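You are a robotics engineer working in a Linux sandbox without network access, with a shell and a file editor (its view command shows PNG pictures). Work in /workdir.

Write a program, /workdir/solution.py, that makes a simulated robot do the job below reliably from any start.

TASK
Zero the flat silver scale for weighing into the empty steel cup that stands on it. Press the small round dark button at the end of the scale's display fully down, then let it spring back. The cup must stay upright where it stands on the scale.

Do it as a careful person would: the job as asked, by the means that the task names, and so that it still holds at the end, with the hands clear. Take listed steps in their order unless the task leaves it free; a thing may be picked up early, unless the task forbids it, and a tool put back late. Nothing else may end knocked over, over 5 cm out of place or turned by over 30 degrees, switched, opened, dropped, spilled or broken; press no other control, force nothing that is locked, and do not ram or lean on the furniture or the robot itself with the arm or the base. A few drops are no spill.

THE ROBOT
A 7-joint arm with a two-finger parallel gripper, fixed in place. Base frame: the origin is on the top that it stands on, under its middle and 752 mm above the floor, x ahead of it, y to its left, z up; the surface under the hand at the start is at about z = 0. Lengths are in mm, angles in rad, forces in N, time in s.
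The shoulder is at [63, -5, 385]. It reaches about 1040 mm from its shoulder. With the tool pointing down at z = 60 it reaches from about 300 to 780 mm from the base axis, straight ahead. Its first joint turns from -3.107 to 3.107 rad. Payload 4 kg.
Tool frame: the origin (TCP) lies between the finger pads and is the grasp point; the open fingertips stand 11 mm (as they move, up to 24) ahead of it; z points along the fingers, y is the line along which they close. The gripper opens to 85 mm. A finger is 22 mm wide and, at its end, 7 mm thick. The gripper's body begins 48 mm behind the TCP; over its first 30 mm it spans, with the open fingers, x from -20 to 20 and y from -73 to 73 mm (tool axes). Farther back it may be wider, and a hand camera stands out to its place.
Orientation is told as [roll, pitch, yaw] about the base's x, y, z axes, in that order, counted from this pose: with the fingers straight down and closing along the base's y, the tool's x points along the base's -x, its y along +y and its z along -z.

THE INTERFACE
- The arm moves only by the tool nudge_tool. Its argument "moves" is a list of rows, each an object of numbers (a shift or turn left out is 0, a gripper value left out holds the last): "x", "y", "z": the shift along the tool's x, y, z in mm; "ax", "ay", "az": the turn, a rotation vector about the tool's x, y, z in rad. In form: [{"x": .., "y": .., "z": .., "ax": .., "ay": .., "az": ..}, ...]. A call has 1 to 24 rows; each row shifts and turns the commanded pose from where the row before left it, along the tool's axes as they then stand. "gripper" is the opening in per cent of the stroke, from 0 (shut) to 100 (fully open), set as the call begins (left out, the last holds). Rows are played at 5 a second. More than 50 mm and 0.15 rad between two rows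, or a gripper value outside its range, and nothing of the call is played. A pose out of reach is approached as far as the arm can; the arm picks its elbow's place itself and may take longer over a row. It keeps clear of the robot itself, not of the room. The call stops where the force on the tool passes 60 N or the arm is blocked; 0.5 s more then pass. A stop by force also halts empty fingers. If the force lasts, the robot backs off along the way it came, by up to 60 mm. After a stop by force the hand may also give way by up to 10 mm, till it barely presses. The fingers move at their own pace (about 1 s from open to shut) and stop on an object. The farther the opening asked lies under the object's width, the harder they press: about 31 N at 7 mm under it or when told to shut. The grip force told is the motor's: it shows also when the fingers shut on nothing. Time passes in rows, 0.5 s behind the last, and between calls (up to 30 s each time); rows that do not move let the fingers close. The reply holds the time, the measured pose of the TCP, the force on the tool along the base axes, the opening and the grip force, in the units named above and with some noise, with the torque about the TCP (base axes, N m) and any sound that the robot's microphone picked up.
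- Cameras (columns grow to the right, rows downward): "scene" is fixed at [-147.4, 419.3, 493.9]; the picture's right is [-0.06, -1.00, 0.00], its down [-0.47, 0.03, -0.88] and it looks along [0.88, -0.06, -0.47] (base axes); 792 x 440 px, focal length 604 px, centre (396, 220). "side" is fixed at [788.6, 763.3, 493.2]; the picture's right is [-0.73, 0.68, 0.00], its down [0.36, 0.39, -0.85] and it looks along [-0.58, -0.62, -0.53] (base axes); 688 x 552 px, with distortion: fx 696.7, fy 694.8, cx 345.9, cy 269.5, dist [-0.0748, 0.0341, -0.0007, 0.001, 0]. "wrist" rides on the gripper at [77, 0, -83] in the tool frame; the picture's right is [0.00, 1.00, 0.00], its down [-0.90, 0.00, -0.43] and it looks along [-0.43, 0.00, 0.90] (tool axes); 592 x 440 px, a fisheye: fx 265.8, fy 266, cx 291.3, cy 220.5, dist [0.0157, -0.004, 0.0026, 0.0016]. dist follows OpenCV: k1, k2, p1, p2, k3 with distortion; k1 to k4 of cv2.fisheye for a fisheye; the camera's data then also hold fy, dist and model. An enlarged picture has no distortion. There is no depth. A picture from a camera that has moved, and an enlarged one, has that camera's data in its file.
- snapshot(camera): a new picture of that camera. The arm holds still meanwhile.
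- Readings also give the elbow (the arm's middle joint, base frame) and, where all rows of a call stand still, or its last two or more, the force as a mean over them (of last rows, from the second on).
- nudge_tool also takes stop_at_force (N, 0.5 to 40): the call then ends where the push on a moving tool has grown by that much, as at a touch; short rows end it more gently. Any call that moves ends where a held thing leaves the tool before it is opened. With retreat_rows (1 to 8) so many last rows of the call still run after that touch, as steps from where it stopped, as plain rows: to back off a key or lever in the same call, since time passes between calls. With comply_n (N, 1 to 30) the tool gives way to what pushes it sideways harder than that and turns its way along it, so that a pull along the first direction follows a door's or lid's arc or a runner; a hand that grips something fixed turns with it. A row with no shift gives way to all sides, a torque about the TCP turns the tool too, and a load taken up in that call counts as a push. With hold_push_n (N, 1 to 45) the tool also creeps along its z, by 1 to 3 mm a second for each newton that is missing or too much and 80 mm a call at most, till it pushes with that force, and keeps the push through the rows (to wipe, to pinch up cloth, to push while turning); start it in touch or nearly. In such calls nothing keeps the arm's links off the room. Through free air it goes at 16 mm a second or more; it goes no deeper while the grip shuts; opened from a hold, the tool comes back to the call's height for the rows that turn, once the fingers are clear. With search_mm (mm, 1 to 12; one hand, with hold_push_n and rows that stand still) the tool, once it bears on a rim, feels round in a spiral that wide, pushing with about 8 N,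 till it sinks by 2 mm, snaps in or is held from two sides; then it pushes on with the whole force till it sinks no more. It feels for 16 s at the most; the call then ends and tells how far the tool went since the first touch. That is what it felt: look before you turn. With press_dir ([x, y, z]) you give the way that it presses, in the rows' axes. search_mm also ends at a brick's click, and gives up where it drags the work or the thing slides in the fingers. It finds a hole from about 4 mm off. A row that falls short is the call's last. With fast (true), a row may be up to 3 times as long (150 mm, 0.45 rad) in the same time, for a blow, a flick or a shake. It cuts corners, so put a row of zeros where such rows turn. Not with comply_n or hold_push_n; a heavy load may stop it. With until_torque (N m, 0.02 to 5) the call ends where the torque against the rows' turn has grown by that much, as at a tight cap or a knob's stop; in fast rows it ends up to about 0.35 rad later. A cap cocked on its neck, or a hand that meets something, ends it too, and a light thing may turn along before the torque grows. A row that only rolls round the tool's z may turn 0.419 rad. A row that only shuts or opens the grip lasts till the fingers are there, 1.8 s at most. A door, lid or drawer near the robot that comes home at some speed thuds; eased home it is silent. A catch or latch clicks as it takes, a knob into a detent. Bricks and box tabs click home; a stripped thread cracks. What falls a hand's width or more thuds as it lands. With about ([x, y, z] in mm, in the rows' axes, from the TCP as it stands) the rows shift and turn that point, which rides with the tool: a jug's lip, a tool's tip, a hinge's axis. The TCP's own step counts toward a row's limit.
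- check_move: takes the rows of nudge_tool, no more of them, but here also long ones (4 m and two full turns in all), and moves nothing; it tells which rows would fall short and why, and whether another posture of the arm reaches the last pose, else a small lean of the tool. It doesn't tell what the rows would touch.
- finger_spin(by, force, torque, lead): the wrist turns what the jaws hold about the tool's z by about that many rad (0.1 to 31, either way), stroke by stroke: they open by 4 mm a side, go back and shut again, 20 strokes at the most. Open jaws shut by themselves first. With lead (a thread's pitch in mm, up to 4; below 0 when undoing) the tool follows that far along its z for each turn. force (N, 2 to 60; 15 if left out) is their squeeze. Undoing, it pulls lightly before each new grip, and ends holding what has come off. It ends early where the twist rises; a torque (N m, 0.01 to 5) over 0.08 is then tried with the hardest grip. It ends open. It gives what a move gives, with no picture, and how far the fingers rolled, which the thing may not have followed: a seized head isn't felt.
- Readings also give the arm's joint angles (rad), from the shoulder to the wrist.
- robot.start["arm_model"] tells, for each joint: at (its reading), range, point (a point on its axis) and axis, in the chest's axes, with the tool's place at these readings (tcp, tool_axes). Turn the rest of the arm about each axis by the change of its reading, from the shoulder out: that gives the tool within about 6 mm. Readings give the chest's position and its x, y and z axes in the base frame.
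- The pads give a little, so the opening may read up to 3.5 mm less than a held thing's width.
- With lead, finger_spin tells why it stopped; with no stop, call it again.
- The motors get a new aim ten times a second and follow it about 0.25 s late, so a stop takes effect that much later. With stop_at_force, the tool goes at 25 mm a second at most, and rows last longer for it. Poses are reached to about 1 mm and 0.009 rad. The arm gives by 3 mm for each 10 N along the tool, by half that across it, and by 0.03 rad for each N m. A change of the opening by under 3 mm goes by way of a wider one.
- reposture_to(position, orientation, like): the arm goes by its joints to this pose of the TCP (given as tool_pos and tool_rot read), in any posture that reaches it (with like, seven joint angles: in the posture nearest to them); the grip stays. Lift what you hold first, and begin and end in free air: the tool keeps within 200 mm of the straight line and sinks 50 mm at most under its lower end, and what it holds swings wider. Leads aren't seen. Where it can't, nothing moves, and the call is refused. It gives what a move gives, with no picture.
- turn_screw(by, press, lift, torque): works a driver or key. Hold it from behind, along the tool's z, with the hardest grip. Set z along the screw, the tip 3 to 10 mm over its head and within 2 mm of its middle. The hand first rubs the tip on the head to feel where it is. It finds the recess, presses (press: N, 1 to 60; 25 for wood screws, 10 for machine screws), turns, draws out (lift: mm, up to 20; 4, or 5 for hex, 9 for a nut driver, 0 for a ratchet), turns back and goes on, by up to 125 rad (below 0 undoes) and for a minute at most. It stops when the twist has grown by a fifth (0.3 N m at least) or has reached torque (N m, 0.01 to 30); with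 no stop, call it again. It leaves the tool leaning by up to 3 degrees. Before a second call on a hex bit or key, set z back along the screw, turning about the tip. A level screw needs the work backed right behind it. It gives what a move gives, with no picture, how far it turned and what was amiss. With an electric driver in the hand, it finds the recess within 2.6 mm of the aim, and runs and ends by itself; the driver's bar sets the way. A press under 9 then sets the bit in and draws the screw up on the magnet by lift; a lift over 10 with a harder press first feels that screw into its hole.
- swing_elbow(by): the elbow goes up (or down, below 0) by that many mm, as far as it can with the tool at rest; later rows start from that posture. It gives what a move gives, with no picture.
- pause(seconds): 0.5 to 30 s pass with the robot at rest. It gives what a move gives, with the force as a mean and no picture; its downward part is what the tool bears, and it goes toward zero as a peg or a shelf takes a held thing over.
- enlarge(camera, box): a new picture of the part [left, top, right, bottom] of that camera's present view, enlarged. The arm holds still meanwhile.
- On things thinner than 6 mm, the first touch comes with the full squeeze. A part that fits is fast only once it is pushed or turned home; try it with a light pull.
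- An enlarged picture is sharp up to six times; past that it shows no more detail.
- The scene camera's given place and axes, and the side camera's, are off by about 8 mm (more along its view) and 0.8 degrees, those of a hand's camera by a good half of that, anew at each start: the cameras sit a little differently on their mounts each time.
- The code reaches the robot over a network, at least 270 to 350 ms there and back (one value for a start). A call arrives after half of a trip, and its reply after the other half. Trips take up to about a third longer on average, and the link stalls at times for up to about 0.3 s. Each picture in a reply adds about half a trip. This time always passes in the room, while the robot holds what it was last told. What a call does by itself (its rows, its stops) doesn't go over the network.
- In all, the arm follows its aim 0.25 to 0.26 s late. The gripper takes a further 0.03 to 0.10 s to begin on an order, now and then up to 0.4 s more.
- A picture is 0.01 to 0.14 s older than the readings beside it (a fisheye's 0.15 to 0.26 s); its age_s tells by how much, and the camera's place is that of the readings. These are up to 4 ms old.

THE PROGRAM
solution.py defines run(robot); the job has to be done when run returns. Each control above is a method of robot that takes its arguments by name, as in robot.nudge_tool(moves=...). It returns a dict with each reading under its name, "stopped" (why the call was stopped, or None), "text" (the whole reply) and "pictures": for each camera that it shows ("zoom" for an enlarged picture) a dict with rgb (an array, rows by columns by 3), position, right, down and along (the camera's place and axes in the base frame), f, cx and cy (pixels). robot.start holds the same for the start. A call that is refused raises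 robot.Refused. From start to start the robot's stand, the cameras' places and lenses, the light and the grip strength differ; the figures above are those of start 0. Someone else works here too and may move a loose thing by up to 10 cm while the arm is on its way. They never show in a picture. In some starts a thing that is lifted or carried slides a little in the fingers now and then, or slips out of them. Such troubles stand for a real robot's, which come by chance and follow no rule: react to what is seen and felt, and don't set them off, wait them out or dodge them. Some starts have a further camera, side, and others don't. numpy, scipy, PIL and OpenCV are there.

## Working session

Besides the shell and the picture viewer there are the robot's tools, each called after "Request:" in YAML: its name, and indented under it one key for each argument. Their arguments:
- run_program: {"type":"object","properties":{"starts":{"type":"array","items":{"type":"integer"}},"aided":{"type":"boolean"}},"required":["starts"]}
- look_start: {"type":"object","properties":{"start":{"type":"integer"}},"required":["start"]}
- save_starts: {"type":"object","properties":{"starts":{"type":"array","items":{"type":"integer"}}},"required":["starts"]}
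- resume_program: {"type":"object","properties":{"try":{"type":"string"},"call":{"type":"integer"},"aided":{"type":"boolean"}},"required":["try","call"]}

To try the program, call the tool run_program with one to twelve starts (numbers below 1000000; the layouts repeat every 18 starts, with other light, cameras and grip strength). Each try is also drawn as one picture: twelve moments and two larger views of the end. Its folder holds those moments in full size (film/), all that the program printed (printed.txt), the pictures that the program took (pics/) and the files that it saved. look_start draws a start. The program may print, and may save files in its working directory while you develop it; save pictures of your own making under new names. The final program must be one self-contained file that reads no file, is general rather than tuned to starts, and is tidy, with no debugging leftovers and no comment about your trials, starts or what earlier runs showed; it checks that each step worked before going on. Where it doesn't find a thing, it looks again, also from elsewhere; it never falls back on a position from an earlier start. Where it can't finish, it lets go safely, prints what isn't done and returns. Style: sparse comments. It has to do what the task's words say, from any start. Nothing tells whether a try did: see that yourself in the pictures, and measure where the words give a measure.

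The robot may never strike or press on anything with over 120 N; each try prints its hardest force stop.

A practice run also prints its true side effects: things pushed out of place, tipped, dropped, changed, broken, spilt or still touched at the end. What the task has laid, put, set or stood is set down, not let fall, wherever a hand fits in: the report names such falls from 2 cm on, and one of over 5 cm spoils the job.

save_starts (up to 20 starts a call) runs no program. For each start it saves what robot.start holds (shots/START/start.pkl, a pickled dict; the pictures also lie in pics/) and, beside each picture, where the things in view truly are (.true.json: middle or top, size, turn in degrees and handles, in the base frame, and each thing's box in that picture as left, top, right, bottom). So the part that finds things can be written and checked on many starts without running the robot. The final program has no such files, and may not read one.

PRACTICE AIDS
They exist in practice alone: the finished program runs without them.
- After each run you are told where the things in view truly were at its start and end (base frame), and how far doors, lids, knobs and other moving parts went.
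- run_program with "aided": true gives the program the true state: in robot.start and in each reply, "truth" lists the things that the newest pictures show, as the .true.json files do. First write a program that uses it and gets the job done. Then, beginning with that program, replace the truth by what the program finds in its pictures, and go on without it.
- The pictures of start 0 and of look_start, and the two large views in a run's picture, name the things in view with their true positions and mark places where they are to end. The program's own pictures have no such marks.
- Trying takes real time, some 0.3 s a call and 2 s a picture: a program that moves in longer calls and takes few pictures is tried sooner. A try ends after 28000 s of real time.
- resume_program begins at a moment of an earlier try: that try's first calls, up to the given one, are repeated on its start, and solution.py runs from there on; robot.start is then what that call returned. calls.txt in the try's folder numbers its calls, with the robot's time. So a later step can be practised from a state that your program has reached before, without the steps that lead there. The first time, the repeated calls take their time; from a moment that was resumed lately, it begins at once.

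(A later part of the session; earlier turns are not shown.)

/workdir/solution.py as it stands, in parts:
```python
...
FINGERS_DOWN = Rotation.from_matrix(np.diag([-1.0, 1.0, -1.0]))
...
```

Request:
run_program:
  starts: [2,16,18,21,31,44,600063,123457,234568,345679]

```text
start 2: the program ran to its end; ended at 58 s after 30 calls; force stops 0; side effects: none; picture: runs/007_start2/film.png
truly, at the start (base frame, mm): bench scale tare button middle [35.0, 651.0, 19.0], slid to -0.0 (shut 0.0, open 2.0); plain steel cup middle [147.0, 617.0, 73.0], turned 135.0 degrees; vise screw middle [51.0, 380.0, 69.0], turned to 0.0 degrees (shut 0.0, open 360.0); monitor power button middle [-290.0, 298.0, 58.0], slid to -0.0 (shut 0.0, open 2.0); clear spatter guard middle [113.0, 422.0, 35.0], turned 129.0 degrees; camera monitor middle [-310.0, 204.0, 106.0], turned 103.0 degrees; bench scale middle [134.0, 629.0, 9.0], turned -135.0 degrees; vise jaw middle [177.0, 254.0, 70.0], slid to 0.0 (shut -70.0, open 36.0); machine vise middle [181.0, 250.0, 46.0], turned 135.0 degrees; steel mug middle [230.0, 214.0, 104.0], turned -45.0 degrees
truly, at the end (base frame, mm): bench scale tare button middle [35.0, 651.0, 19.0], slid to -0.0 (shut 0.0, open 2.0); plain steel cup middle [147.0, 617.0, 73.0], turned 135.0 degrees; bench scale middle [134.0, 629.0, 9.0], turned -135.0 degrees; clear spatter guard middle [113.0, 422.0, 35.0], turned 129.0 degrees; vise screw middle [51.0, 380.0, 69.0], turned to 0.0 degrees (shut 0.0, open 360.0); vise jaw middle [177.0, 254.0, 70.0], slid to 0.0 (shut -70.0, open 36.0)
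truly, parts that move: bench scale tare button slides from 0 (shut) to 2 (open) mm: -0 at the start, -0 to 2 on the way, -0 at the end; vise screw turns from 0 (shut) to 360 (open) degrees: 0 at the start, 0 to 0 on the way, 0 at the end; monitor power button slides from 0 (shut) to 2 (open) mm: -0 at the start, -0 to -0 on the way, -0 at the end; vise jaw slides from -70 (shut) to 36 (open) mm: 0 at the start, 0 to 0 on the way, 0 at the end
button pressed home with 7.2 N and released
done: the display reads zero and the cup stands where it stood

start 16: the program ran to its end; ended at 54 s after 29 calls; force stops 0; side effects: none; picture: runs/007_start16/film.png
truly, at the start (base frame, mm): bench scale tare button middle [35.0, 651.0, 19.0], slid to -0.0 (shut 0.0, open 2.0); plain steel cup middle [147.0, 617.0, 73.0], turned 135.0 degrees; monitor power button middle [-290.0, 298.0, 58.0], slid to -0.0 (shut 0.0, open 2.0); camera monitor middle [-310.0, 204.0, 106.0], turned 103.0 degrees; vise screw middle [51.0, 380.0, 69.0], turned to 0.0 degrees (shut 0.0, open 360.0)
truly, at the end (base frame, mm): bench scale tare button middle [35.0, 651.0, 19.0], slid to -0.0 (shut 0.0, open 2.0); plain steel cup middle [147.0, 617.0, 73.0], turned 135.0 degrees; bench scale middle [134.0, 629.0, 9.0], turned -135.0 degrees; clear spatter guard middle [113.0, 422.0, 35.0], turned 129.0 degrees; vise screw middle [51.0, 380.0, 69.0], turned to 0.0 degrees (shut 0.0, open 360.0); vise jaw middle [177.0, 254.0, 70.0], slid to 0.0 (shut -70.0, open 36.0)
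truly, parts that move: bench scale tare button slides from 0 (shut) to 2 (open) mm: -0 at the start, -0 to 2 on the way, -0 at the end; monitor power button slides from 0 (shut) to 2 (open) mm: -0 at the start, -0 to -0 on the way, -0 at the end; vise screw turns from 0 (shut) to 360 (open) degrees: 0 at the start, 0 to 0 on the way, 0 at the end; vise jaw slides from -70 (shut) to 36 (open) mm: 0 at the start, 0 to 0 on the way, 0 at the end
button pressed home with 7.7 N and released
done: the display reads zero and the cup stands where it stood

start 18: the program ran to its end; ended at 61 s after 31 calls; force stops 0; side effects: none; picture: runs/007_start18/film.png
truly, at the start (base frame, mm): bench scale tare button middle [435.0, 486.0, 19.0], slid to -0.0 (shut 0.0, open 2.0); plain steel cup middle [490.0, 382.0, 73.0], turned 90.0 degrees; monitor power button middle [-45.0, 466.0, 58.0], slid to -0.0 (shut 0.0, open 2.0); camera monitor middle [-125.0, 414.0, 106.0], turned 58.0 degrees; vise screw middle [255.0, 283.0, 69.0], turned to 0.0 degrees (shut 0.0, open 360.0)
truly, at the end (base frame, mm): bench scale tare button middle [435.0, 486.0, 19.0], slid to -0.0 (shut 0.0, open 2.0); plain steel cup middle [490.0, 382.0, 73.0], turned 90.0 degrees; bench scale middle [490.0, 400.0, 9.0], turned 180.0 degrees; clear spatter guard middle [328.0, 269.0, 35.0], turned 84.0 degrees; vise screw middle [255.0, 283.0, 69.0], turned to 0.0 degrees (shut 0.0, open 360.0); vise jaw middle [255.0, 105.0, 70.0], slid to 0.0 (shut -70.0, open 36.0)
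truly, parts that move: bench scale tare button slides from 0 (shut) to 2 (open) mm: -0 at the start, -0 to 2 on the way, -0 at the end; monitor power button slides from 0 (shut) to 2 (open) mm: -0 at the start, -0 to -0 on the way, -0 at the end; vise screw turns from 0 (shut) to 360 (open) degrees: 0 at the start, 0 to 0 on the way, 0 at the end; vise jaw slides from -70 (shut) to 36 (open) mm: 0 at the start, 0 to 0 on the way, 0 at the end
button pressed home with 10.2 N and released
done: the display reads zero and the cup stands where it stood

start 21: the program ran to its end; ended at 59 s after 30 calls; force stops 0; side effects: none; picture: runs/007_start21/film.png
truly, at the start (base frame, mm): bench scale tare button middle [435.0, 486.0, 19.0], slid to -0.0 (shut 0.0, open 2.0); plain steel cup middle [490.0, 382.0, 73.0], turned 90.0 degrees; camera monitor middle [-125.0, 414.0, 106.0], turned 58.0 degrees; monitor power button middle [-45.0, 465.0, 58.0], slid to -0.0 (shut 0.0, open 2.0); vise screw middle [255.0, 283.0, 69.0], turned to 0.0 degrees (shut 0.0, open 360.0)
truly, at the end (base frame, mm): bench scale tare button middle [435.0, 486.0, 19.0], slid to -0.0 (shut 0.0, open 2.0); plain steel cup middle [490.0, 382.0, 73.0], turned 90.0 degrees; bench scale middle [490.0, 400.0, 9.0], turned -180.0 degrees; clear spatter guard middle [328.0, 269.0, 35.0], turned 84.0 degrees; vise screw middle [255.0, 283.0, 69.0], turned to 0.0 degrees (shut 0.0, open 360.0); vise jaw middle [255.0, 105.0, 70.0], slid to 0.0 (shut -70.0, open 36.0)
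truly, parts that move: bench scale tare button slides from 0 (shut) to 2 (open) mm: -0 at the start, -0 to 2 on the way, -0 at the end; monitor power button slides from 0 (shut) to 2 (open) mm: -0 at the start, -0 to -0 on the way, -0 at the end; vise screw turns from 0 (shut) to 360 (open) degrees: 0 at the start, 0 to 0 on the way, 0 at the end; vise jaw slides from -70 (shut) to 36 (open) mm: 0 at the start, 0 to 0 on the way, 0 at the end
button pressed home with 9.0 N and released
done: the display reads zero and the cup stands where it stood

start 31: the program ran to its end; ended at 58 s after 30 calls; force stops 0; side effects: none; picture: runs/007_start31/film.png
truly, at the start (base frame, mm): bench scale tare button middle [35.0, 651.0, 19.0], slid to -0.0 (shut 0.0, open 2.0); plain steel cup middle [147.0, 617.0, 73.0], turned 135.0 degrees; vise screw middle [51.0, 380.0, 69.0], turned to 0.0 degrees (shut 0.0, open 360.0); clear spatter guard middle [113.0, 422.0, 35.0], turned 129.0 degrees; vise jaw middle [177.0, 254.0, 70.0], slid to 0.0 (shut -70.0, open 36.0); machine vise middle [181.0, 250.0, 46.0], turned 135.0 degrees; steel mug middle [230.0, 214.0, 104.0], turned -45.0 degrees; bench scale middle [134.0, 629.0, 9.0], turned -135.0 degrees
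truly, at the end (base frame, mm): bench scale tare button middle [35.0, 651.0, 19.0], slid to -0.0 (shut 0.0, open 2.0); plain steel cup middle [147.0, 617.0, 73.0], turned 135.0 degrees; bench scale middle [134.0, 629.0, 9.0], turned -135.0 degrees; clear spatter guard middle [113.0, 422.0, 35.0], turned 129.0 degrees; vise screw middle [51.0, 380.0, 69.0], turned to 0.0 degrees (shut 0.0, open 360.0); vise jaw middle [177.0, 254.0, 70.0], slid to 0.0 (shut -70.0, open 36.0)
truly, parts that move: bench scale tare button slides from 0 (shut) to 2 (open) mm: -0 at the start, -0 to 2 on the way, -0 at the end; vise screw turns from 0 (shut) to 360 (open) degrees: 0 at the start, 0 to 0 on the way, 0 at the end; vise jaw slides from -70 (shut) to 36 (open) mm: 0 at the start, 0 to 0 on the way, 0 at the end
button pressed home with 8.6 N and released
done: the display reads zero and the cup stands where it stood

start 44: the program ran to its end; ended at 57 s after 30 calls; force stops 0; side effects: none; picture: runs/007_start44/film.png
truly, at the start (base frame, mm): bench scale tare button middle [35.0, 651.0, 19.0], slid to -0.0 (shut 0.0, open 2.0); plain steel cup middle [147.0, 617.0, 73.0], turned 135.0 degrees; vise screw middle [51.0, 380.0, 69.0], turned to 0.0 degrees (shut 0.0, open 360.0); monitor power button middle [-290.0, 298.0, 58.0], slid to -0.0 (shut 0.0, open 2.0); clear spatter guard middle [113.0, 422.0, 35.0], turned 129.0 degrees; camera monitor middle [-310.0, 204.0, 106.0], turned 103.0 degrees; vise jaw middle [177.0, 254.0, 70.0], slid to 0.0 (shut -70.0, open 36.0); bench scale middle [134.0, 629.0, 9.0], turned -135.0 degrees; machine vise middle [181.0, 250.0, 46.0], turned 135.0 degrees; steel mug middle [230.0, 214.0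, 104.0], turned -45.0 degrees
truly, at the end (base frame, mm): bench scale tare button middle [35.0, 651.0, 19.0], slid to -0.0 (shut 0.0, open 2.0); plain steel cup middle [147.0, 617.0, 73.0], turned 135.0 degrees; bench scale middle [134.0, 629.0, 9.0], turned -135.0 degrees; clear spatter guard middle [113.0, 422.0, 35.0], turned 129.0 degrees; vise screw middle [51.0, 380.0, 69.0], turned to 0.0 degrees (shut 0.0, open 360.0); vise jaw middle [177.0, 254.0, 70.0], slid to 0.0 (shut -70.0, open 36.0)
truly, parts that move: bench scale tare button slides from 0 (shut) to 2 (open) mm: -0 at the start, -0 to 2 on the way, -0 at the end; vise screw turns from 0 (shut) to 360 (open) degrees: 0 at the start, 0 to 0 on the way, 0 at the end; monitor power button slides from 0 (shut) to 2 (open) mm: -0 at the start, -0 to -0 on the way, -0 at the end; vise jaw slides from -70 (shut) to 36 (open) mm: 0 at the start, 0 to 0 on the way, 0 at the end
button pressed home with 9.0 N and released
done: the display reads zero and the cup stands where it stood

start 600063: the program ran to its end; ended at 56 s after 29 calls; force stops 0; side effects: none; picture: runs/007_start600063/film.png
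truly, at the start (base frame, mm): bench scale tare button middle [35.0, 651.0, 19.0], slid to -0.0 (shut 0.0, open 2.0); plain steel cup middle [147.0, 617.0, 73.0], turned 135.0 degrees; vise screw middle [51.0, 380.0, 69.0], turned to 0.0 degrees (shut 0.0, open 360.0); monitor power button middle [-290.0, 298.0, 58.0], slid to -0.0 (shut 0.0, open 2.0); clear spatter guard middle [113.0, 422.0, 35.0], turned 129.0 degrees; camera monitor middle [-310.0, 204.0, 106.0], turned 103.0 degrees; bench scale middle [134.0, 629.0, 9.0], turned -135.0 degrees; vise jaw middle [177.0, 254.0, 70.0], slid to 0.0 (shut -70.0, open 36.0); machine vise middle [181.0, 250.0, 46.0], turned 135.0 degrees; steel mug middle [230.0, 214.0, 104.0], turned -45.0 degrees
truly, at the end (base frame, mm): bench scale tare button middle [35.0, 651.0, 19.0], slid to -0.0 (shut 0.0, open 2.0); plain steel cup middle [147.0, 617.0, 73.0], turned 135.0 degrees; bench scale middle [134.0, 629.0, 9.0], turned -135.0 degrees; clear spatter guard middle [113.0, 422.0, 35.0], turned 129.0 degrees; vise screw middle [51.0, 380.0, 69.0], turned to 0.0 degrees (shut 0.0, open 360.0); vise jaw middle [177.0, 254.0, 70.0], slid to 0.0 (shut -70.0, open 36.0)
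truly, parts that move: bench scale tare button slides from 0 (shut) to 2 (open) mm: -0 at the start, -0 to 2 on the way, -0 at the end; vise screw turns from 0 (shut) to 360 (open) degrees: 0 at the start, 0 to 0 on the way, 0 at the end; monitor power button slides from 0 (shut) to 2 (open) mm: -0 at the start, -0 to -0 on the way, -0 at the end; vise jaw slides from -70 (shut) to 36 (open) mm: 0 at the start, 0 to 0 on the way, 0 at the end
button pressed home with 9.2 N and released
done: the display reads zero and the cup stands where it stood

start 123457: the program ran to its end; ended at 57 s after 30 calls; force stops 0; side effects: none; picture: runs/007_start123457/film.png
truly, at the start (base frame, mm): bench scale tare button middle [35.0, 651.0, 19.0], slid to -0.0 (shut 0.0, open 2.0); plain steel cup middle [147.0, 617.0, 73.0], turned 135.0 degrees; clear spatter guard middle [113.0, 422.0, 35.0], turned 129.0 degrees; vise screw middle [51.0, 380.0, 69.0], turned to 0.0 degrees (shut 0.0, open 360.0); bench scale middle [134.0, 629.0, 9.0], turned -135.0 degrees; vise jaw middle [177.0, 254.0, 70.0], slid to 0.0 (shut -70.0, open 36.0); steel mug middle [230.0, 214.0, 104.0], turned -45.0 degrees; machine vise middle [181.0, 250.0, 46.0], turned 135.0 degrees
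truly, at the end (base frame, mm): bench scale tare button middle [35.0, 651.0, 19.0], slid to -0.0 (shut 0.0, open 2.0); plain steel cup middle [147.0, 617.0, 73.0], turned 135.0 degrees; bench scale middle [134.0, 629.0, 9.0], turned -135.0 degrees; clear spatter guard middle [113.0, 422.0, 35.0], turned 129.0 degrees; vise screw middle [51.0, 380.0, 69.0], turned to 0.0 degrees (shut 0.0, open 360.0); vise jaw middle [177.0, 254.0, 70.0], slid to 0.0 (shut -70.0, open 36.0)
truly, parts that move: bench scale tare button slides from 0 (shut) to 2 (open) mm: -0 at the start, -0 to 2 on the way, -0 at the end; vise screw turns from 0 (shut) to 360 (open) degrees: 0 at the start, 0 to 0 on the way, 0 at the end; vise jaw slides from -70 (shut) to 36 (open) mm: 0 at the start, 0 to 0 on the way, 0 at the end
button pressed home with 10.0 N and released
done: the display reads zero and the cup stands where it stood

start 234568: the program ran to its end; ended at 54 s after 29 calls; force stops 0; side effects: none; picture: runs/007_start234568/film.png
truly, at the start (base frame, mm): bench scale tare button middle [70.0, 616.0, 19.0], slid to -0.0 (shut 0.0, open 2.0); plain steel cup middle [182.0, 581.0, 73.0], turned 135.0 degrees; vise screw middle [86.0, 345.0, 69.0], turned to 0.0 degrees (shut 0.0, open 360.0); vise jaw middle [212.0, 219.0, 70.0], slid to 0.0 (shut -70.0, open 36.0); clear spatter guard middle [148.0, 387.0, 35.0], turned 129.0 degrees; steel mug middle [265.0, 179.0, 104.0], turned -45.0 degrees; machine vise middle [216.0, 215.0, 46.0], turned 135.0 degrees; bench scale middle [170.0, 594.0, 9.0], turned -135.0 degrees; probe switch middle [445.0, 134.0, 37.0], turned to 0.0 degrees (shut 0.0, open 60.0); laser height probe middle [406.0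, 95.0, 15.0], turned -135.0 degrees
truly, at the end (base frame, mm): bench scale tare button middle [70.0, 616.0, 19.0], slid to -0.0 (shut 0.0, open 2.0); plain steel cup middle [182.0, 581.0, 73.0], turned 135.0 degrees; bench scale middle [170.0, 594.0, 9.0], turned -135.0 degrees; clear spatter guard middle [148.0, 387.0, 35.0], turned 129.0 degrees; vise screw middle [86.0, 345.0, 69.0], turned to 0.0 degrees (shut 0.0, open 360.0); vise jaw middle [212.0, 219.0, 70.0], slid to 0.0 (shut -70.0, open 36.0)
truly, parts that move: bench scale tare button slides from 0 (shut) to 2 (open) mm: -0 at the start, -0 to 2 on the way, -0 at the end; vise screw turns from 0 (shut) to 360 (open) degrees: 0 at the start, 0 to 0 on the way, 0 at the end; vise jaw slides from -70 (shut) to 36 (open) mm: 0 at the start, 0 to 0 on the way, 0 at the end; probe switch turns from 0 (shut) to 60 (open) degrees: 0 at the start, 0 to 0 on the way, 0 at the end
button pressed home with 7.8 N and released
done: the display reads zero and the cup stands where it stood

start 345679: the program ran to its end; ended at 58 s after 29 calls; force stops 0; side effects: none; picture: runs/007_start345679/film.png
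truly, at the start (base frame, mm): bench scale tare button middle [70.0, 616.0, 19.0], slid to -0.0 (shut 0.0, open 2.0); plain steel cup middle [182.0, 581.0, 73.0], turned 135.0 degrees; clear spatter guard middle [148.0, 387.0, 35.0], turned 129.0 degrees; vise screw middle [86.0, 345.0, 69.0], turned to 0.0 degrees (shut 0.0, open 360.0); vise jaw middle [212.0, 219.0, 70.0], slid to 0.0 (shut -70.0, open 36.0); steel mug middle [265.0, 179.0, 104.0], turned -45.0 degrees; machine vise middle [216.0, 215.0, 46.0], turned 135.0 degrees; bench scale middle [170.0, 594.0, 9.0], turned -135.0 degrees; probe switch middle [445.0, 134.0, 37.0], turned to 0.0 degrees (shut 0.0, open 60.0); laser height probe middle [406.0, 95.0, 15.0], turned -135.0 degrees
truly, at the end (base frame, mm): bench scale tare button middle [70.0, 616.0, 19.0], slid to -0.0 (shut 0.0, open 2.0); plain steel cup middle [182.0, 581.0, 73.0], turned 135.0 degrees; bench scale middle [170.0, 594.0, 9.0], turned -135.0 degrees; clear spatter guard middle [148.0, 387.0, 35.0], turned 129.0 degrees; vise screw middle [86.0, 345.0, 69.0], turned to 0.0 degrees (shut 0.0, open 360.0); vise jaw middle [212.0, 219.0, 70.0], slid to 0.0 (shut -70.0, open 36.0)
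truly, parts that move: bench scale tare button slides from 0 (shut) to 2 (open) mm: -0 at the start, -0 to 2 on the way, -0 at the end; vise screw turns from 0 (shut) to 360 (open) degrees: 0 at the start, 0 to 0 on the way, 0 at the end; vise jaw slides from -70 (shut) to 36 (open) mm: 0 at the start, 0 to 0 on the way, 0 at the end; probe switch turns from 0 (shut) to 60 (open) degrees: 0 at the start, 0 to 0 on the way, 0 at the end
button pressed home with 7.5 N and released
done: the display reads zero and the cup stands where it stood
```

```bash
cd /workdir && ls && ls runs && cat solution.py
```

```text
cup.py
geo.py
info.py
mont.py
o0.pkl
o0.txt
o1.pkl
o1.txt
pics
rest.py
runs
shots
solution.py
start0
t1.py
t2.py
t3.py
t4.py
t5.py
t6.py
t7.py
v
vision.py
002_start0
006_start1
006_start11
006_start13
006_start14
006_start15
006_start24
006_start26
006_start3
006_start5
006_start6
006_start7
006_start9
007_start123457
007_start16
007_start18
007_start2
007_start21
007_start234568
007_start31
007_start345679
007_start44
007_start600063
"""Zero the scale: find its tare button, press it home with shut fingers and read the display."""
from collections import namedtuple

import cv2
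import numpy as np
from scipy import ndimage
from scipy.optimize import least_squares, minimize
from scipy.spatial.transform import Rotation

# The scale in mm, from the middle of its button: u in reading direction, v toward the cup.
BUTTON_RADIUS, BUTTON_HEIGHT, BUTTON_PROUD = 8.8, 21.0, 3.0
DISPLAY_U, DISPLAY_HALF = -55.0, (30.0, 12.0)
PLATE_U, PLATE_V = (-140.0, 30.0), (-24.0, 196.0)
CUP_RADIUS, CUP_HEIGHT = 35.0, 110.0

FINGERS_DOWN = Rotation.from_matrix(np.diag([-1.0, 1.0, -1.0]))
TIP = 23.5  # shut fingertips, ahead of the TCP
HAND_RADIUS = 48.0  # up to the cup's rim, on the side away from the camera
WRIST_LIMIT = 2.8
TRAVEL_Z, TRAVEL_RADII = 320.0, (330.0, 600.0)
LOOK_Z = BUTTON_HEIGHT + 190.0
PRESS_FORCE, FORCE_LIMIT = 7.0, 20.0
ATTEMPTS = 4

Panel = namedtuple('Panel', 'button angle key display')
View = namedtuple('View', 'wrist zoom panel')


class Setback(Exception):
    """A step did not work out; the job starts over with a fresh look."""


# Geometry

def wrap(angle):
    return (angle + np.pi) % (2 * np.pi) - np.pi


def heading(angle):
    return np.array([np.cos(angle), np.sin(angle), 0.0])


def on_plane(origin, angle, u, v):
    return origin + np.multiply.outer(u, heading(angle)) + np.multiply.outer(v, heading(angle + np.pi / 2))


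def on_plate(panel, u, v):
    return on_plane(panel.button - [0, 0, BUTTON_PROUD], panel.angle, u, v)


def camera_axes(cam):
    return np.array([cam['right'], cam['down'], cam['along']], float)


def project(cam, points):
    """Pixels of base-frame points; far outside the picture for points that the lens cannot show."""
    x, y, z = np.moveaxis((points - np.asarray(cam['position'])) @ camera_axes(cam).T, -1, 0)
    k = cam.get('dist')
    r = np.maximum(np.hypot(x, y), 1e-9)
    off_axis = np.arctan2(r, z)
    seen = off_axis < 1.05
    if cam.get('model') == 'fisheye':
        gain = off_axis * np.polyval([*k[::-1], 1.0], off_axis ** 2) / r
        a, b = x * gain, y * gain
    else:
        depth = np.where(seen, z, np.inf)
        a, b = x / depth, y / depth
        if k is not None:
            r2 = a * a + b * b
            gain = np.polyval([k[4], k[1], k[0], 1.0], r2)
            a, b = (a * gain + 2 * k[2] * a * b + k[3] * (r2 + 2 * a * a),
                    b * gain + 2 * k[3] * a * b + k[2] * (r2 + 2 * b * b))
    px = np.stack([cam['cx'] + cam['f'] * a, cam['cy'] + cam.get('fy', cam['f']) * b], -1)
    return np.where(seen[..., None], px, -1e4)


def in_picture(cam, px):
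    rows, cols = cam['rgb'].shape[:2]
    return (px[..., 0] >= 0) & (px[..., 0] <= cols - 1) & (px[..., 1] >= 0) & (px[..., 1] <= rows - 1)


def remounted(cam, mount):
    """The hand camera's data, shifted and turned in its own axes by the error of its mount."""
    axes = camera_axes(cam)
    right, down, along = Rotation.from_rotvec(mount[3:]).as_matrix().T @ axes
    return dict(cam, position=cam['position'] + mount[:3] @ axes, right=right, down=down, along=along)


def triangulate(views):
    """The button's place, solved together with the error of the camera's mount."""
    def misses(x):
        return np.concatenate([
            (project(remounted(cam, x[3:]), x[:3]) - project(cam, panel.button))
            * np.linalg.norm(panel.button - cam['position']) / cam['f'] for _, cam, panel in views])

    def residuals(x):
        return np.r_[misses(x) / 0.25, (x[2] - BUTTON_HEIGHT) / 8.0, x[3:6] / 4.0, x[6:] / 0.007]

    x = least_squares(residuals, np.r_[views[-1].panel.button, np.zeros(6)], x_scale=[1] * 6 + [0.003] * 3).x
    if np.abs(misses(x)).max() > 1.0:
        raise Setback('the views of the button disagree')
    return x[:3]


# Pictures

def sample(image, px):
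    px = px.astype(np.float32)
    return cv2.remap(image, px[..., 0], px[..., 1], cv2.INTER_LINEAR, borderMode=cv2.BORDER_REPLICATE)


def channels(cam):
    """Log brightness and greenness."""
    rgb = np.log(np.asarray(cam['rgb'], np.float32) + 20)
    return rgb.mean(2), rgb[..., 1] - (rgb[..., 0] + rgb[..., 2]) / 2


def correlate(values, pattern, floor):
    """Normalised correlation along the last axis; contrast under `floor` counts for little."""
    values = values - values.mean(-1, keepdims=True)
    pattern = (pattern - pattern.mean()) / pattern.std()
    return (values * pattern).mean(-1) / np.sqrt(values.var(-1) + floor ** 2)


def soft(inside, blur):
    return 0.5 + 0.5 * np.tanh(inside / blur)


def rectangle(u, v, half_u, half_v, blur):
    return soft(half_u - np.abs(u), blur) * soft(half_v - np.abs(v), blur)


def disc_points(radius, step):
    u, v = np.mgrid[-radius:radius + step / 2:step, -radius:radius + step / 2:step]
    keep = np.hypot(u, v) <= radius
    return u[keep], v[keep]


def button_pattern(u, v, blur):
    """A dark disc with a white T on a light plate."""
    letter = np.maximum(rectangle(u, v - 3.9, 3.9, 0.85, blur), rectangle(u, v, 1.0, 4.4, blur))
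    return 3.0 * letter - soft(BUTTON_RADIUS - np.hypot(u, v), blur)


def display_scores(cam, light, green, button, angles):
    """How well a greenish window with dark print fits beside the button, for each angle."""
    u, v = np.meshgrid(np.arange(-36, 36.1), np.arange(-18, 18.1))
    window = rectangle(u, v, *DISPLAY_HALF, 1.0).ravel()
    text = rectangle(u, v, 22, 7, 3.0).ravel()
    scores = []
    for angle in angles:
        px = project(cam, on_plane(button - [0, 0, BUTTON_PROUD], angle, u + DISPLAY_U, v))
        ink = cv2.morphologyEx(sample(light, px), cv2.MORPH_BLACKHAT, np.ones((7, 7), np.uint8))
        ink = cv2.GaussianBlur(ink, (0, 0), 2.5)
        score = correlate(sample(green, px).ravel(), window, 0.008) + correlate(ink.ravel(), text, 0.02)
        scores.append(score / 2 * in_picture(cam, px).mean())
    return np.array(scores)


def likeness(panel):
    return panel.key + panel.display


def find_panels(cam, centre, reach, count=20):
    """Likely places of the button within `reach` of `centre`, at its height, best first."""
    light, green = channels(cam)
    step = 1.25
    axis = np.arange(-reach, reach, step)
    points = on_plane(centre, 0.0, *np.meshgrid(axis, axis))
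    px = project(cam, points)
    top = sample(light, px)
    r = np.hypot(*np.mgrid[-10:11, -10:11]) * step
    ring = (1.1 * soft(4.0 - r, 1.5) - soft(BUTTON_RADIUS - r, 1.0)).astype(np.float32)
    ring = (ring - ring.mean()) / ring.std() / ring.size
    spread = cv2.blur(top * top, ring.shape) - cv2.blur(top, ring.shape) ** 2
    match = cv2.filter2D(top, -1, ring) / np.sqrt(np.maximum(spread, 0) + 0.05 ** 2)
    match[~in_picture(cam, px)] = 0
    peaks = np.argwhere((match == ndimage.maximum_filter(match, 9)) & (match > 0.25))
    peaks = peaks[np.argsort(-match[tuple(peaks.T)])[:count]]

    u, v = disc_points(13.0, 1.0)
    pattern = button_pattern(u, v, 1.1)
    angles = np.arange(0, 2 * np.pi, np.pi / 24)
    turned = np.array([on_plane(np.zeros(3), angle, u, v) for angle in angles])
    found = []
    for row, col in peaks:
        places = on_plane(points[row, col], 0.0, *disc_points(2.0, 1.0))
        keys = np.array([correlate(sample(light, project(cam, p + turned)), pattern, 0.04) for p in places])
        displays = display_scores(cam, light, green, points[row, col], angles)
        i, j = np.unravel_index(np.argmax(keys + displays), keys.shape)
        found.append(Panel(places[i], angles[j], keys[i, j], displays[j]))
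    return sorted(found, key=likeness, reverse=True)


def fit_panel(cam, near):
    """The panel in an enlarged picture, to a fraction of a millimetre, or None."""
    guesses = find_panels(cam, near, 35, count=4)
    if not guesses:
        return None
    guess = guesses[0]
    light, green = channels(cam)
    u, v = disc_points(11.5, 0.4)
    pattern = button_pattern(u, v, 0.5)

    def misfit(x):
        size = 1 + x[3] / 20
        points = on_plane(guess.button + [x[0], x[1], 0], guess.angle + x[2] / 20, size * u, size * v)
        return -correlate(sample(light, project(cam, points[None]))[0], pattern, 0.02)

    best = minimize(misfit, np.zeros(4), method='Nelder-Mead',
                    options={'initial_simplex': np.vstack([np.zeros(4), np.eye(4)]), 'xatol': 0.01})
    button = guess.button + [best.x[0], best.x[1], 0]
    angles = guess.angle + np.arange(-0.2, 0.2, 0.01)
    displays = display_scores(cam, light, green, button, angles)
    panel = Panel(button, angles[np.argmax(displays)], -best.fun, displays.max())
    return panel if panel.key > 0.6 and panel.display > 0.45 else None


def find_cup(view):
    """The upright cup's (u, v) on the plate, from the edges of its rim and foot, or None."""
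    cam = view.wrist
    gx, gy = np.gradient(cv2.GaussianBlur(channels(cam)[0], (0, 0), 0.8), axis=(1, 0))
    xx, xy, yy = (cv2.GaussianBlur(g, (0, 0), 1.2) for g in (gx * gx, gx * gy, gy * gy))
    edges = np.dstack([xx - yy, 2 * xy]) / (xx + yy + 0.012 ** 2)[..., None]
    u, v = np.meshgrid(np.arange(PLATE_U[0] + 15, PLATE_U[1] - 15, 1.5), np.arange(15, PLATE_V[1] - 15, 1.5))
    feet = on_plate(view.panel, u, v)

    def outline(height, angles):
        total = 0
        for angle in angles:
            points = feet + CUP_RADIUS * heading(angle) + [0, 0, height]
            px = project(cam, points)
            dx, dy = np.moveaxis(project(cam, points + heading(angle + np.pi / 2)) - px, -1, 0)
            across = 2 * np.arctan2(dx, -dy)
            edge = sample(edges, px)
            total += (edge[..., 0] * np.cos(across) + edge[..., 1] * np.sin(across)) * in_picture(cam, px)
        return total / len(angles)

    toward = cam['position'] - feet.mean((0, 1))
    rim = outline(CUP_HEIGHT, np.linspace(0, 2 * np.pi, 40, endpoint=False))
    foot = outline(0, np.arctan2(toward[1], toward[0]) + np.linspace(-1.3, 1.3, 16))
    fit = 0.65 * rim + 0.35 * ndimage.maximum_filter(foot, 7)
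    best = np.unravel_index(np.argmax(fit), fit.shape)
    return np.array([u[best], v[best]]) if fit[best] > 0.55 else None


def shows_zero(view):
    """Whether the display holds just two signs: a ring-shaped 0 and the unit."""
    step = 0.25
    u, v = np.meshgrid(np.arange(-28, 28, step), np.arange(11, -11, -step))
    px = project(view.zoom, on_plate(view.panel, u + DISPLAY_U, v))
    if not in_picture(view.zoom, px).all():
        return False
    patch = cv2.GaussianBlur(sample(channels(view.zoom)[0], px), (0, 0), 1.0)
    ink = cv2.morphologyEx(patch, cv2.MORPH_BLACKHAT, np.ones((25, 25), np.uint8))
    labels, _ = ndimage.label(ink > 0.45 * np.percentile(ink, 98))
    signs = [(cols.start, labels[rows, cols] == i) for i, (rows, cols) in enumerate(ndimage.find_objects(labels), 1)
             if (rows.stop - rows.start) * step > 8]
    if len(signs) != 2:
        return False
    digit = min(signs, key=lambda sign: sign[0])[1]
    holes, count = ndimage.label(ndimage.binary_fill_holes(digit) & ~digit)
    return count == 1 and holes.any(1).mean() > 0.5 and 0.5 < digit.shape[1] / digit.shape[0] < 0.9


# Arm

class Arm:
    def __init__(self, robot):
        self.robot, self.state = robot, robot.start
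        self.pivot = np.add(robot.start['chest position'], robot.start['arm_model']['point'][0])[:2]

    @property
    def pos(self):
        return np.array(self.state['tool_pos'], float)

    def polar(self, point):
        offset = point[:2] - self.pivot
        return np.hypot(*offset), np.arctan2(offset[1], offset[0])

    def cartesian(self, radius, bearing, z):
        return np.r_[self.pivot + radius * heading(bearing)[:2], z]

    def overhead(self, point):
        """The place at travel height that is nearest to being over the point."""
        radius, bearing = self.polar(point)
        return self.cartesian(np.clip(radius, *TRAVEL_RADII), bearing, TRAVEL_Z)

    def nudge(self, rows, **options):
        """Plays the rows; tells why they were stopped, or None."""
        for i in range(0, len(rows), 24):
            self.state = self.robot.nudge_tool(moves=rows[i:i + 24], **options)
            if self.state['stopped']:
                break
        return self.state['stopped']

    def move(self, goal, yaw=None, step=40.0, **options):
        """Goes fingers down on an arc round the first joint, turning the way that the last joint allows."""
        pos, rot = self.pos, Rotation.from_euler('xyz', self.state['tool_rot']) * FINGERS_DOWN
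        start, end = np.r_[self.polar(pos), pos[2]], np.r_[self.polar(goal), goal[2]]
        start_yaw, turn = self.state['tool_rot'][2], 0.0
        if yaw is not None:
            last_joint = self.state['joint angles'][-1] - (end[1] - start[1])
            turn = np.clip(wrap(last_joint + yaw - start_yaw), -WRIST_LIMIT, WRIST_LIMIT) - last_joint
        length = np.linalg.norm((end - start) * [1, max(start[0], end[0]), 1])
        count = int(max(length / step, abs(turn) / 0.12)) + 1
        rows = []
        for part in np.arange(1, count + 1) / count:
            to = self.cartesian(*(start + part * (end - start)))
            to_rot = Rotation.from_euler('z', start_yaw + part * turn) * FINGERS_DOWN
            row = np.r_[rot.inv().apply(to - pos), (rot.inv() * to_rot).as_rotvec()]
            rows.append(dict(zip(('x', 'y', 'z', 'ax', 'ay', 'az'), row.tolist())))
            pos, rot = to, to_rot
        stopped = self.nudge(rows, **options)
        if stopped or np.linalg.norm(self.pos - goal) > 20:
            raise Setback(f'the hand did not get through ({stopped or "it fell short"})')

    def push(self, depth):
        """Goes `depth` along the fingers and tells the upward force on them at rest."""
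        self.nudge([{'z': depth}, {'z': 0.0}, {'z': 0.0}, {'z': 0.0}])
        return self.state.get('mean force', self.state['contact_force'])[2]

    def lift(self):
        """Straight up till the fingers are well over the cup, then they open."""
        if self.pos[2] < LOOK_Z - 15:
            self.move(np.r_[self.pos[:2], LOOK_Z], step=25.0)
        if self.state['width'] < 80:
            self.nudge([{'z': 0.0}], gripper=100)

    def picture(self, camera):
        return self.robot.snapshot(camera=camera)['pictures'][camera]

    def view(self, panel, wrist=None):
        """A close look at where the panel is expected; None if it is not there."""
        wrist = wrist or self.picture('wrist')
        px = project(wrist, on_plate(panel, *np.meshgrid([-110.0, 35.0], [-35.0, 35.0])).reshape(-1, 3))
        size = np.array(wrist['rgb'].shape[1::-1])
        low = np.clip(px.min(0), 0, size - 40)
        high = np.clip(px.max(0), low + 40, size)
        zoom = self.robot.enlarge(camera='wrist', box=[int(n) for n in (*low, *high)])['pictures']['zoom']
        seen = fit_panel(zoom, panel.button)
        return seen and View(wrist, zoom, seen)


# The job

def yaw_toward(panel, cup=None):
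    """The yaw that turns the hand's flat side to the cup and its camera away from it."""
    u, v = (np.mean(PLATE_U), np.mean(PLATE_V)) if cup is None else cup
    return panel.angle + np.arctan2(v, u)


def lookouts(arm, pictures):
    """Poses to look down from: over what the pictures suggest, then along the bench that the fixed cameras show."""
    guesses = [p for cam in pictures.values() for p in find_panels(cam, np.array([0, 0, BUTTON_HEIGHT]), 900)]
    tried = []
    for guess in sorted(guesses, key=likeness, reverse=True):
        if likeness(guess) > 1.15 and all(np.linalg.norm(guess.button - place) > 80 for place in tried):
            tried.append(guess.button)
            yield arm.overhead(guess.button), yaw_toward(guess)

    fixed = [cam for name, cam in pictures.items() if name != 'wrist']
    radius = TRAVEL_RADII[1] - 50
    first = arm.polar(np.array(arm.robot.start['tool_pos']))[1]
    bearings = first + np.linspace(-1.35, 1.35, 7)

    def off_centre(bearing):
        ray = arm.cartesian(radius, bearing, 0.0) - np.array([cam['position'] for cam in fixed])
        return -np.mean([cam['along'] @ r / np.linalg.norm(r) for cam, r in zip(fixed, ray)])

    for bearing in sorted(bearings, key=off_centre):
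        if any(in_picture(cam, project(cam, arm.cartesian(radius, bearing, 0.0))) for cam in fixed):
            yield arm.cartesian(radius, bearing, TRAVEL_Z), bearing - np.pi * 0.6


def find_scale(arm, pictures):
    for place, yaw in lookouts(arm, pictures):
        arm.move(place, yaw)
        wrist = arm.picture('wrist')
        for guess in find_panels(wrist, np.r_[place[:2], BUTTON_HEIGHT], 450)[:2]:
            view = arm.view(guess, wrist) if likeness(guess) > 0.9 else None
            if view:
                return view
    raise Setback('the scale was not found')


def view_again(arm, panel):
    view = arm.view(panel)
    if not view or abs(wrap(view.panel.angle - panel.angle)) > 0.12:
        raise Setback('the button is not where it was seen')
    return view


def approach(arm, first):
    """Brings the shut fingers over the button; tells the panel and the cup as last seen."""
    panel, views = first.panel, [first]
    yaw = yaw_toward(panel, find_cup(first))
    # Views turned about the button tell the camera's own error from the button's place.
    for swing in (-0.5, 0.5, 0.0):
        above = np.r_[panel.button[:2], LOOK_Z]
        if np.linalg.norm(above[:2] - arm.pos[:2]) > 100:
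            arm.move(arm.overhead(above), yaw + swing)
        arm.move(above, yaw + swing)
        views.append(view_again(arm, panel))
    panel = panel._replace(button=triangulate(views))

    cup = next((cup for cup in map(find_cup, views[::-1]) if cup is not None), None)
    if cup is None:
        raise Setback('no upright cup was seen on the scale')
    if np.linalg.norm(cup) < CUP_RADIUS + HAND_RADIUS:
        raise Setback('the cup leaves no room for the hand at the button')
    arm.move(np.r_[panel.button[:2], LOOK_Z], yaw_toward(panel, cup), gripper=0)
    arm.move(panel.button + [0, 0, TIP + 55], step=10.0, stop_at_force=5)
    views.append(view_again(arm, panel))
    return panel._replace(button=triangulate(views)), cup


def press(arm, button):
    """Feels down to the button, pushes till it sinks no more, and lets it come back."""
    for _ in range(3):
        arm.move(button + [0, 0, TIP + 25], step=5.0, stop_at_force=5)
        if np.linalg.norm(arm.pos[:2] - button[:2]) < 1.5:
            break
    unloaded = arm.push(0.0)
    if not arm.nudge([{'z': 1.25}] * 36, stop_at_force=4):
        raise Setback('nothing was felt where the button should be')
    if abs(arm.pos[2] - TIP - button[2]) > 16 or np.linalg.norm(arm.pos[:2] - button[:2]) > 6:
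        raise Setback('the fingers met something other than the button')

    home = False
    for _ in range(10):
        before = arm.pos[2]
        force = arm.push(1.5) - unloaded
        home = force > PRESS_FORCE and before - arm.pos[2] < 0.5
        if home or force > FORCE_LIMIT:
            break
    held = arm.pos[2]
    arm.nudge([{'z': -3.0}] * 6)
    if not home:
        raise Setback('the button did not come to its stop')
    if arm.push(0.0) - unloaded > 1.0 or arm.pos[2] < held + 4:
        raise Setback('the fingers did not come off the button')
    print(f'button pressed home with {force:.1f} N and released')


def check_result(arm, panel, cup):
    """Reads the display and looks for the cup, from a second place if need be."""
    zero = cup_stands = False
    for place in (None, arm.overhead(panel.button)):
        if place is not None:
            arm.move(place)
        view = view_again(arm, panel)
        now = find_cup(view)
        zero = zero or shows_zero(view)
        cup_stands = cup_stands or (now is not None and np.linalg.norm(now - cup) < 15)
        if zero and cup_stands:
            break
    if not zero:
        raise Setback('the display does not read zero')
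    return cup_stands


def run(robot):
    arm = Arm(robot)
    pictures = robot.start['pictures']
    for attempt in range(ATTEMPTS):
        try:
            arm.lift()
            arm.move(arm.overhead(arm.pos), gripper=100)
            if attempt:
                pictures = {name: arm.picture(name) for name in pictures}
            panel, cup = approach(arm, find_scale(arm, pictures))
            press(arm, panel.button)
            arm.lift()
            if check_result(arm, panel, cup):
                print('done: the display reads zero and the cup stands where it stood')
            else:
                print('not sure: the display reads zero, but the cup was not seen where it stood')
            return
        except (Setback, robot.Refused) as trouble:
            print(f'attempt {attempt + 1}: {trouble}')
    try:
        arm.lift()
    except (Setback, robot.Refused) as trouble:
        print(f'not done: the hand could not be lifted clear: {trouble}')
    print('not done: the scale was not seen to be zeroed')
```

```bash
cd /workdir && cmp solution.py runs/007_start2/solution.py && cp solution.py clean_007.py; ls runs/007_start2 runs/007_start2/film; cat runs/007_start2/printed.txt; cat runs/007_start2/calls.txt | cut -c1-200
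```

```text
runs/007_start2:
calls.txt
film
film.png
pics
printed.txt
solution.py

runs/007_start2/film:
00_0s.png
01_10s.png
02_15s.png
03_15s.png
04_23s.png
05_32s.png
06_37s.png
07_43s.png
08_49s.png
09_49s.png
10_55s.png
11_58s.png
button pressed home with 7.2 N and released
done: the display reads zero and the cup stands where it stood
1 1.5 s nudge_tool
2 9.8 s nudge_tool
3 10.2 s snapshot
4 12.4 s enlarge
5 15.2 s nudge_tool
6 15.6 s snapshot
7 16.1 s enlarge
8 19.4 s nudge_tool
9 19.7 s snapshot
10 20.3 s enlarge
11 22.7 s nudge_tool
12 23.1 s snapshot
13 23.6 s enlarge
14 26.1 s nudge_tool
15 31.4 s nudge_tool
16 31.8 s snapshot
17 32.3 s enlarge
18 35.1 s nudge_tool
19 36.8 s nudge_tool
20 42.5 s nudge_tool
21 44.0 s nudge_tool
22 45.7 s nudge_tool
23 47.3 s nudge_tool
24 49.0 s nudge_tool
25 51.0 s nudge_tool
26 52.7 s nudge_tool
27 54.9 s nudge_tool
28 57.2 s nudge_tool
29 57.6 s snapshot
30 58.1 s enlarge
```

View /workdir/runs/007_start2/film.png

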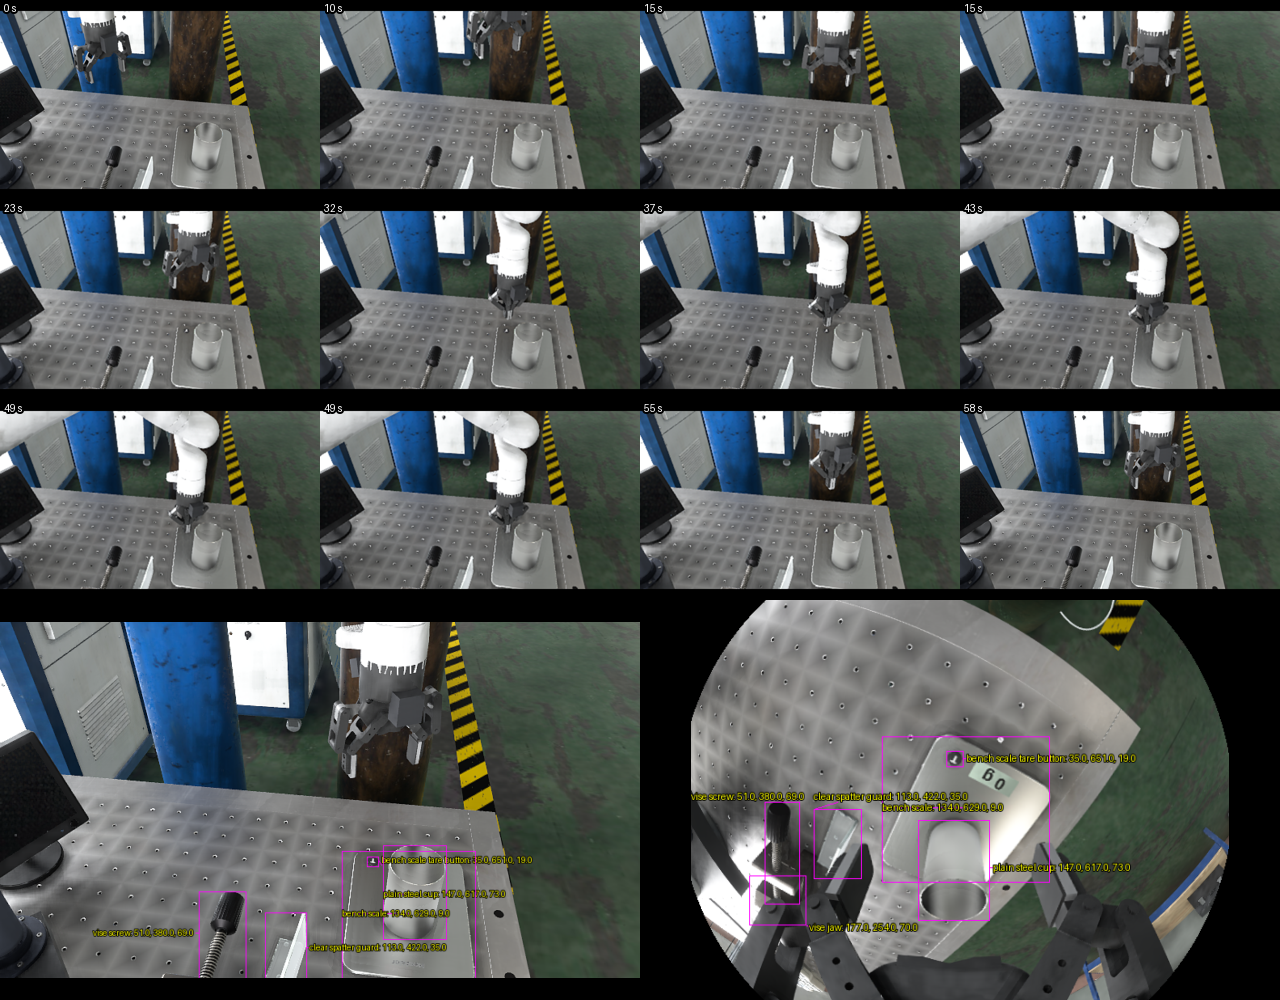

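```bash
cd /workdir && cat > wrap_tail.py <<'EOF'


# ---- development wrapper ----
_real_run = run


class _Shim:
    """Hides the side camera, and makes the world seem to shift once, at a chosen call."""
    def __init__(self, robot, shift_at, delta, drop_side):
        self.r, self.Refused = robot, robot.Refused
        self.start = dict(robot.start)
        if drop_side:
            self.start['pictures'] = {k: v for k, v in robot.start['pictures'].items() if k != 'side'}
        self.n, self.shift_at, self.delta, self.off = 0, shift_at, np.array(delta, float), np.zeros(3)
        self.last = robot.start

    def _call(self, name, **kw):
        self.n += 1
        if self.n == self.shift_at:
            rot = Rotation.from_euler('xyz', self.last['tool_rot']) * FINGERS_DOWN
            d = rot.inv().apply(-self.delta) / 4
            self.r.nudge_tool(moves=[dict(x=d[0], y=d[1], z=d[2])] * 4)
            self.off = self.delta
            print('  [world shifted by', self.delta, 'before call', self.n, name, ']')
        out = dict(getattr(self.r, name)(**kw))
        if 'tool_rot' in out:
            self.last = dict(out)
        if 'tool_pos' in out:
            out['tool_pos'] = list(np.array(out['tool_pos']) + self.off)
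        if out.get('pictures'):
            out['pictures'] = {k: dict(v, position=np.array(v['position']) + self.off) for k, v in out['pictures'].items()}
        return out

    def nudge_tool(self, **kw): return self._call('nudge_tool', **kw)
    def snapshot(self, **kw): return self._call('snapshot', **kw)
    def enlarge(self, **kw): return self._call('enlarge', **kw)


def run(robot):
    global find_panels
    MODE
    _real_run(shim)
EOF
python3 - <<'EOF'
src=open('/workdir/clean_007.py').read()
tail=open('/workdir/wrap_tail.py').read().replace('MODE','''real = find_panels
    find_panels = lambda cam, centre, reach, count=20: [] if reach == 900 else real(cam, centre, reach, count)
    shim = _Shim(robot, -1, [0, 0, 0], True)''')
open('/workdir/solution.py','w').write(src+tail)
EOF
tail -8 solution.py
```

```text
def run(robot):
    global find_panels
    real = find_panels
    find_panels = lambda cam, centre, reach, count=20: [] if reach == 900 else real(cam, centre, reach, count)
    shim = _Shim(robot, -1, [0, 0, 0], True)
    _real_run(shim)
```

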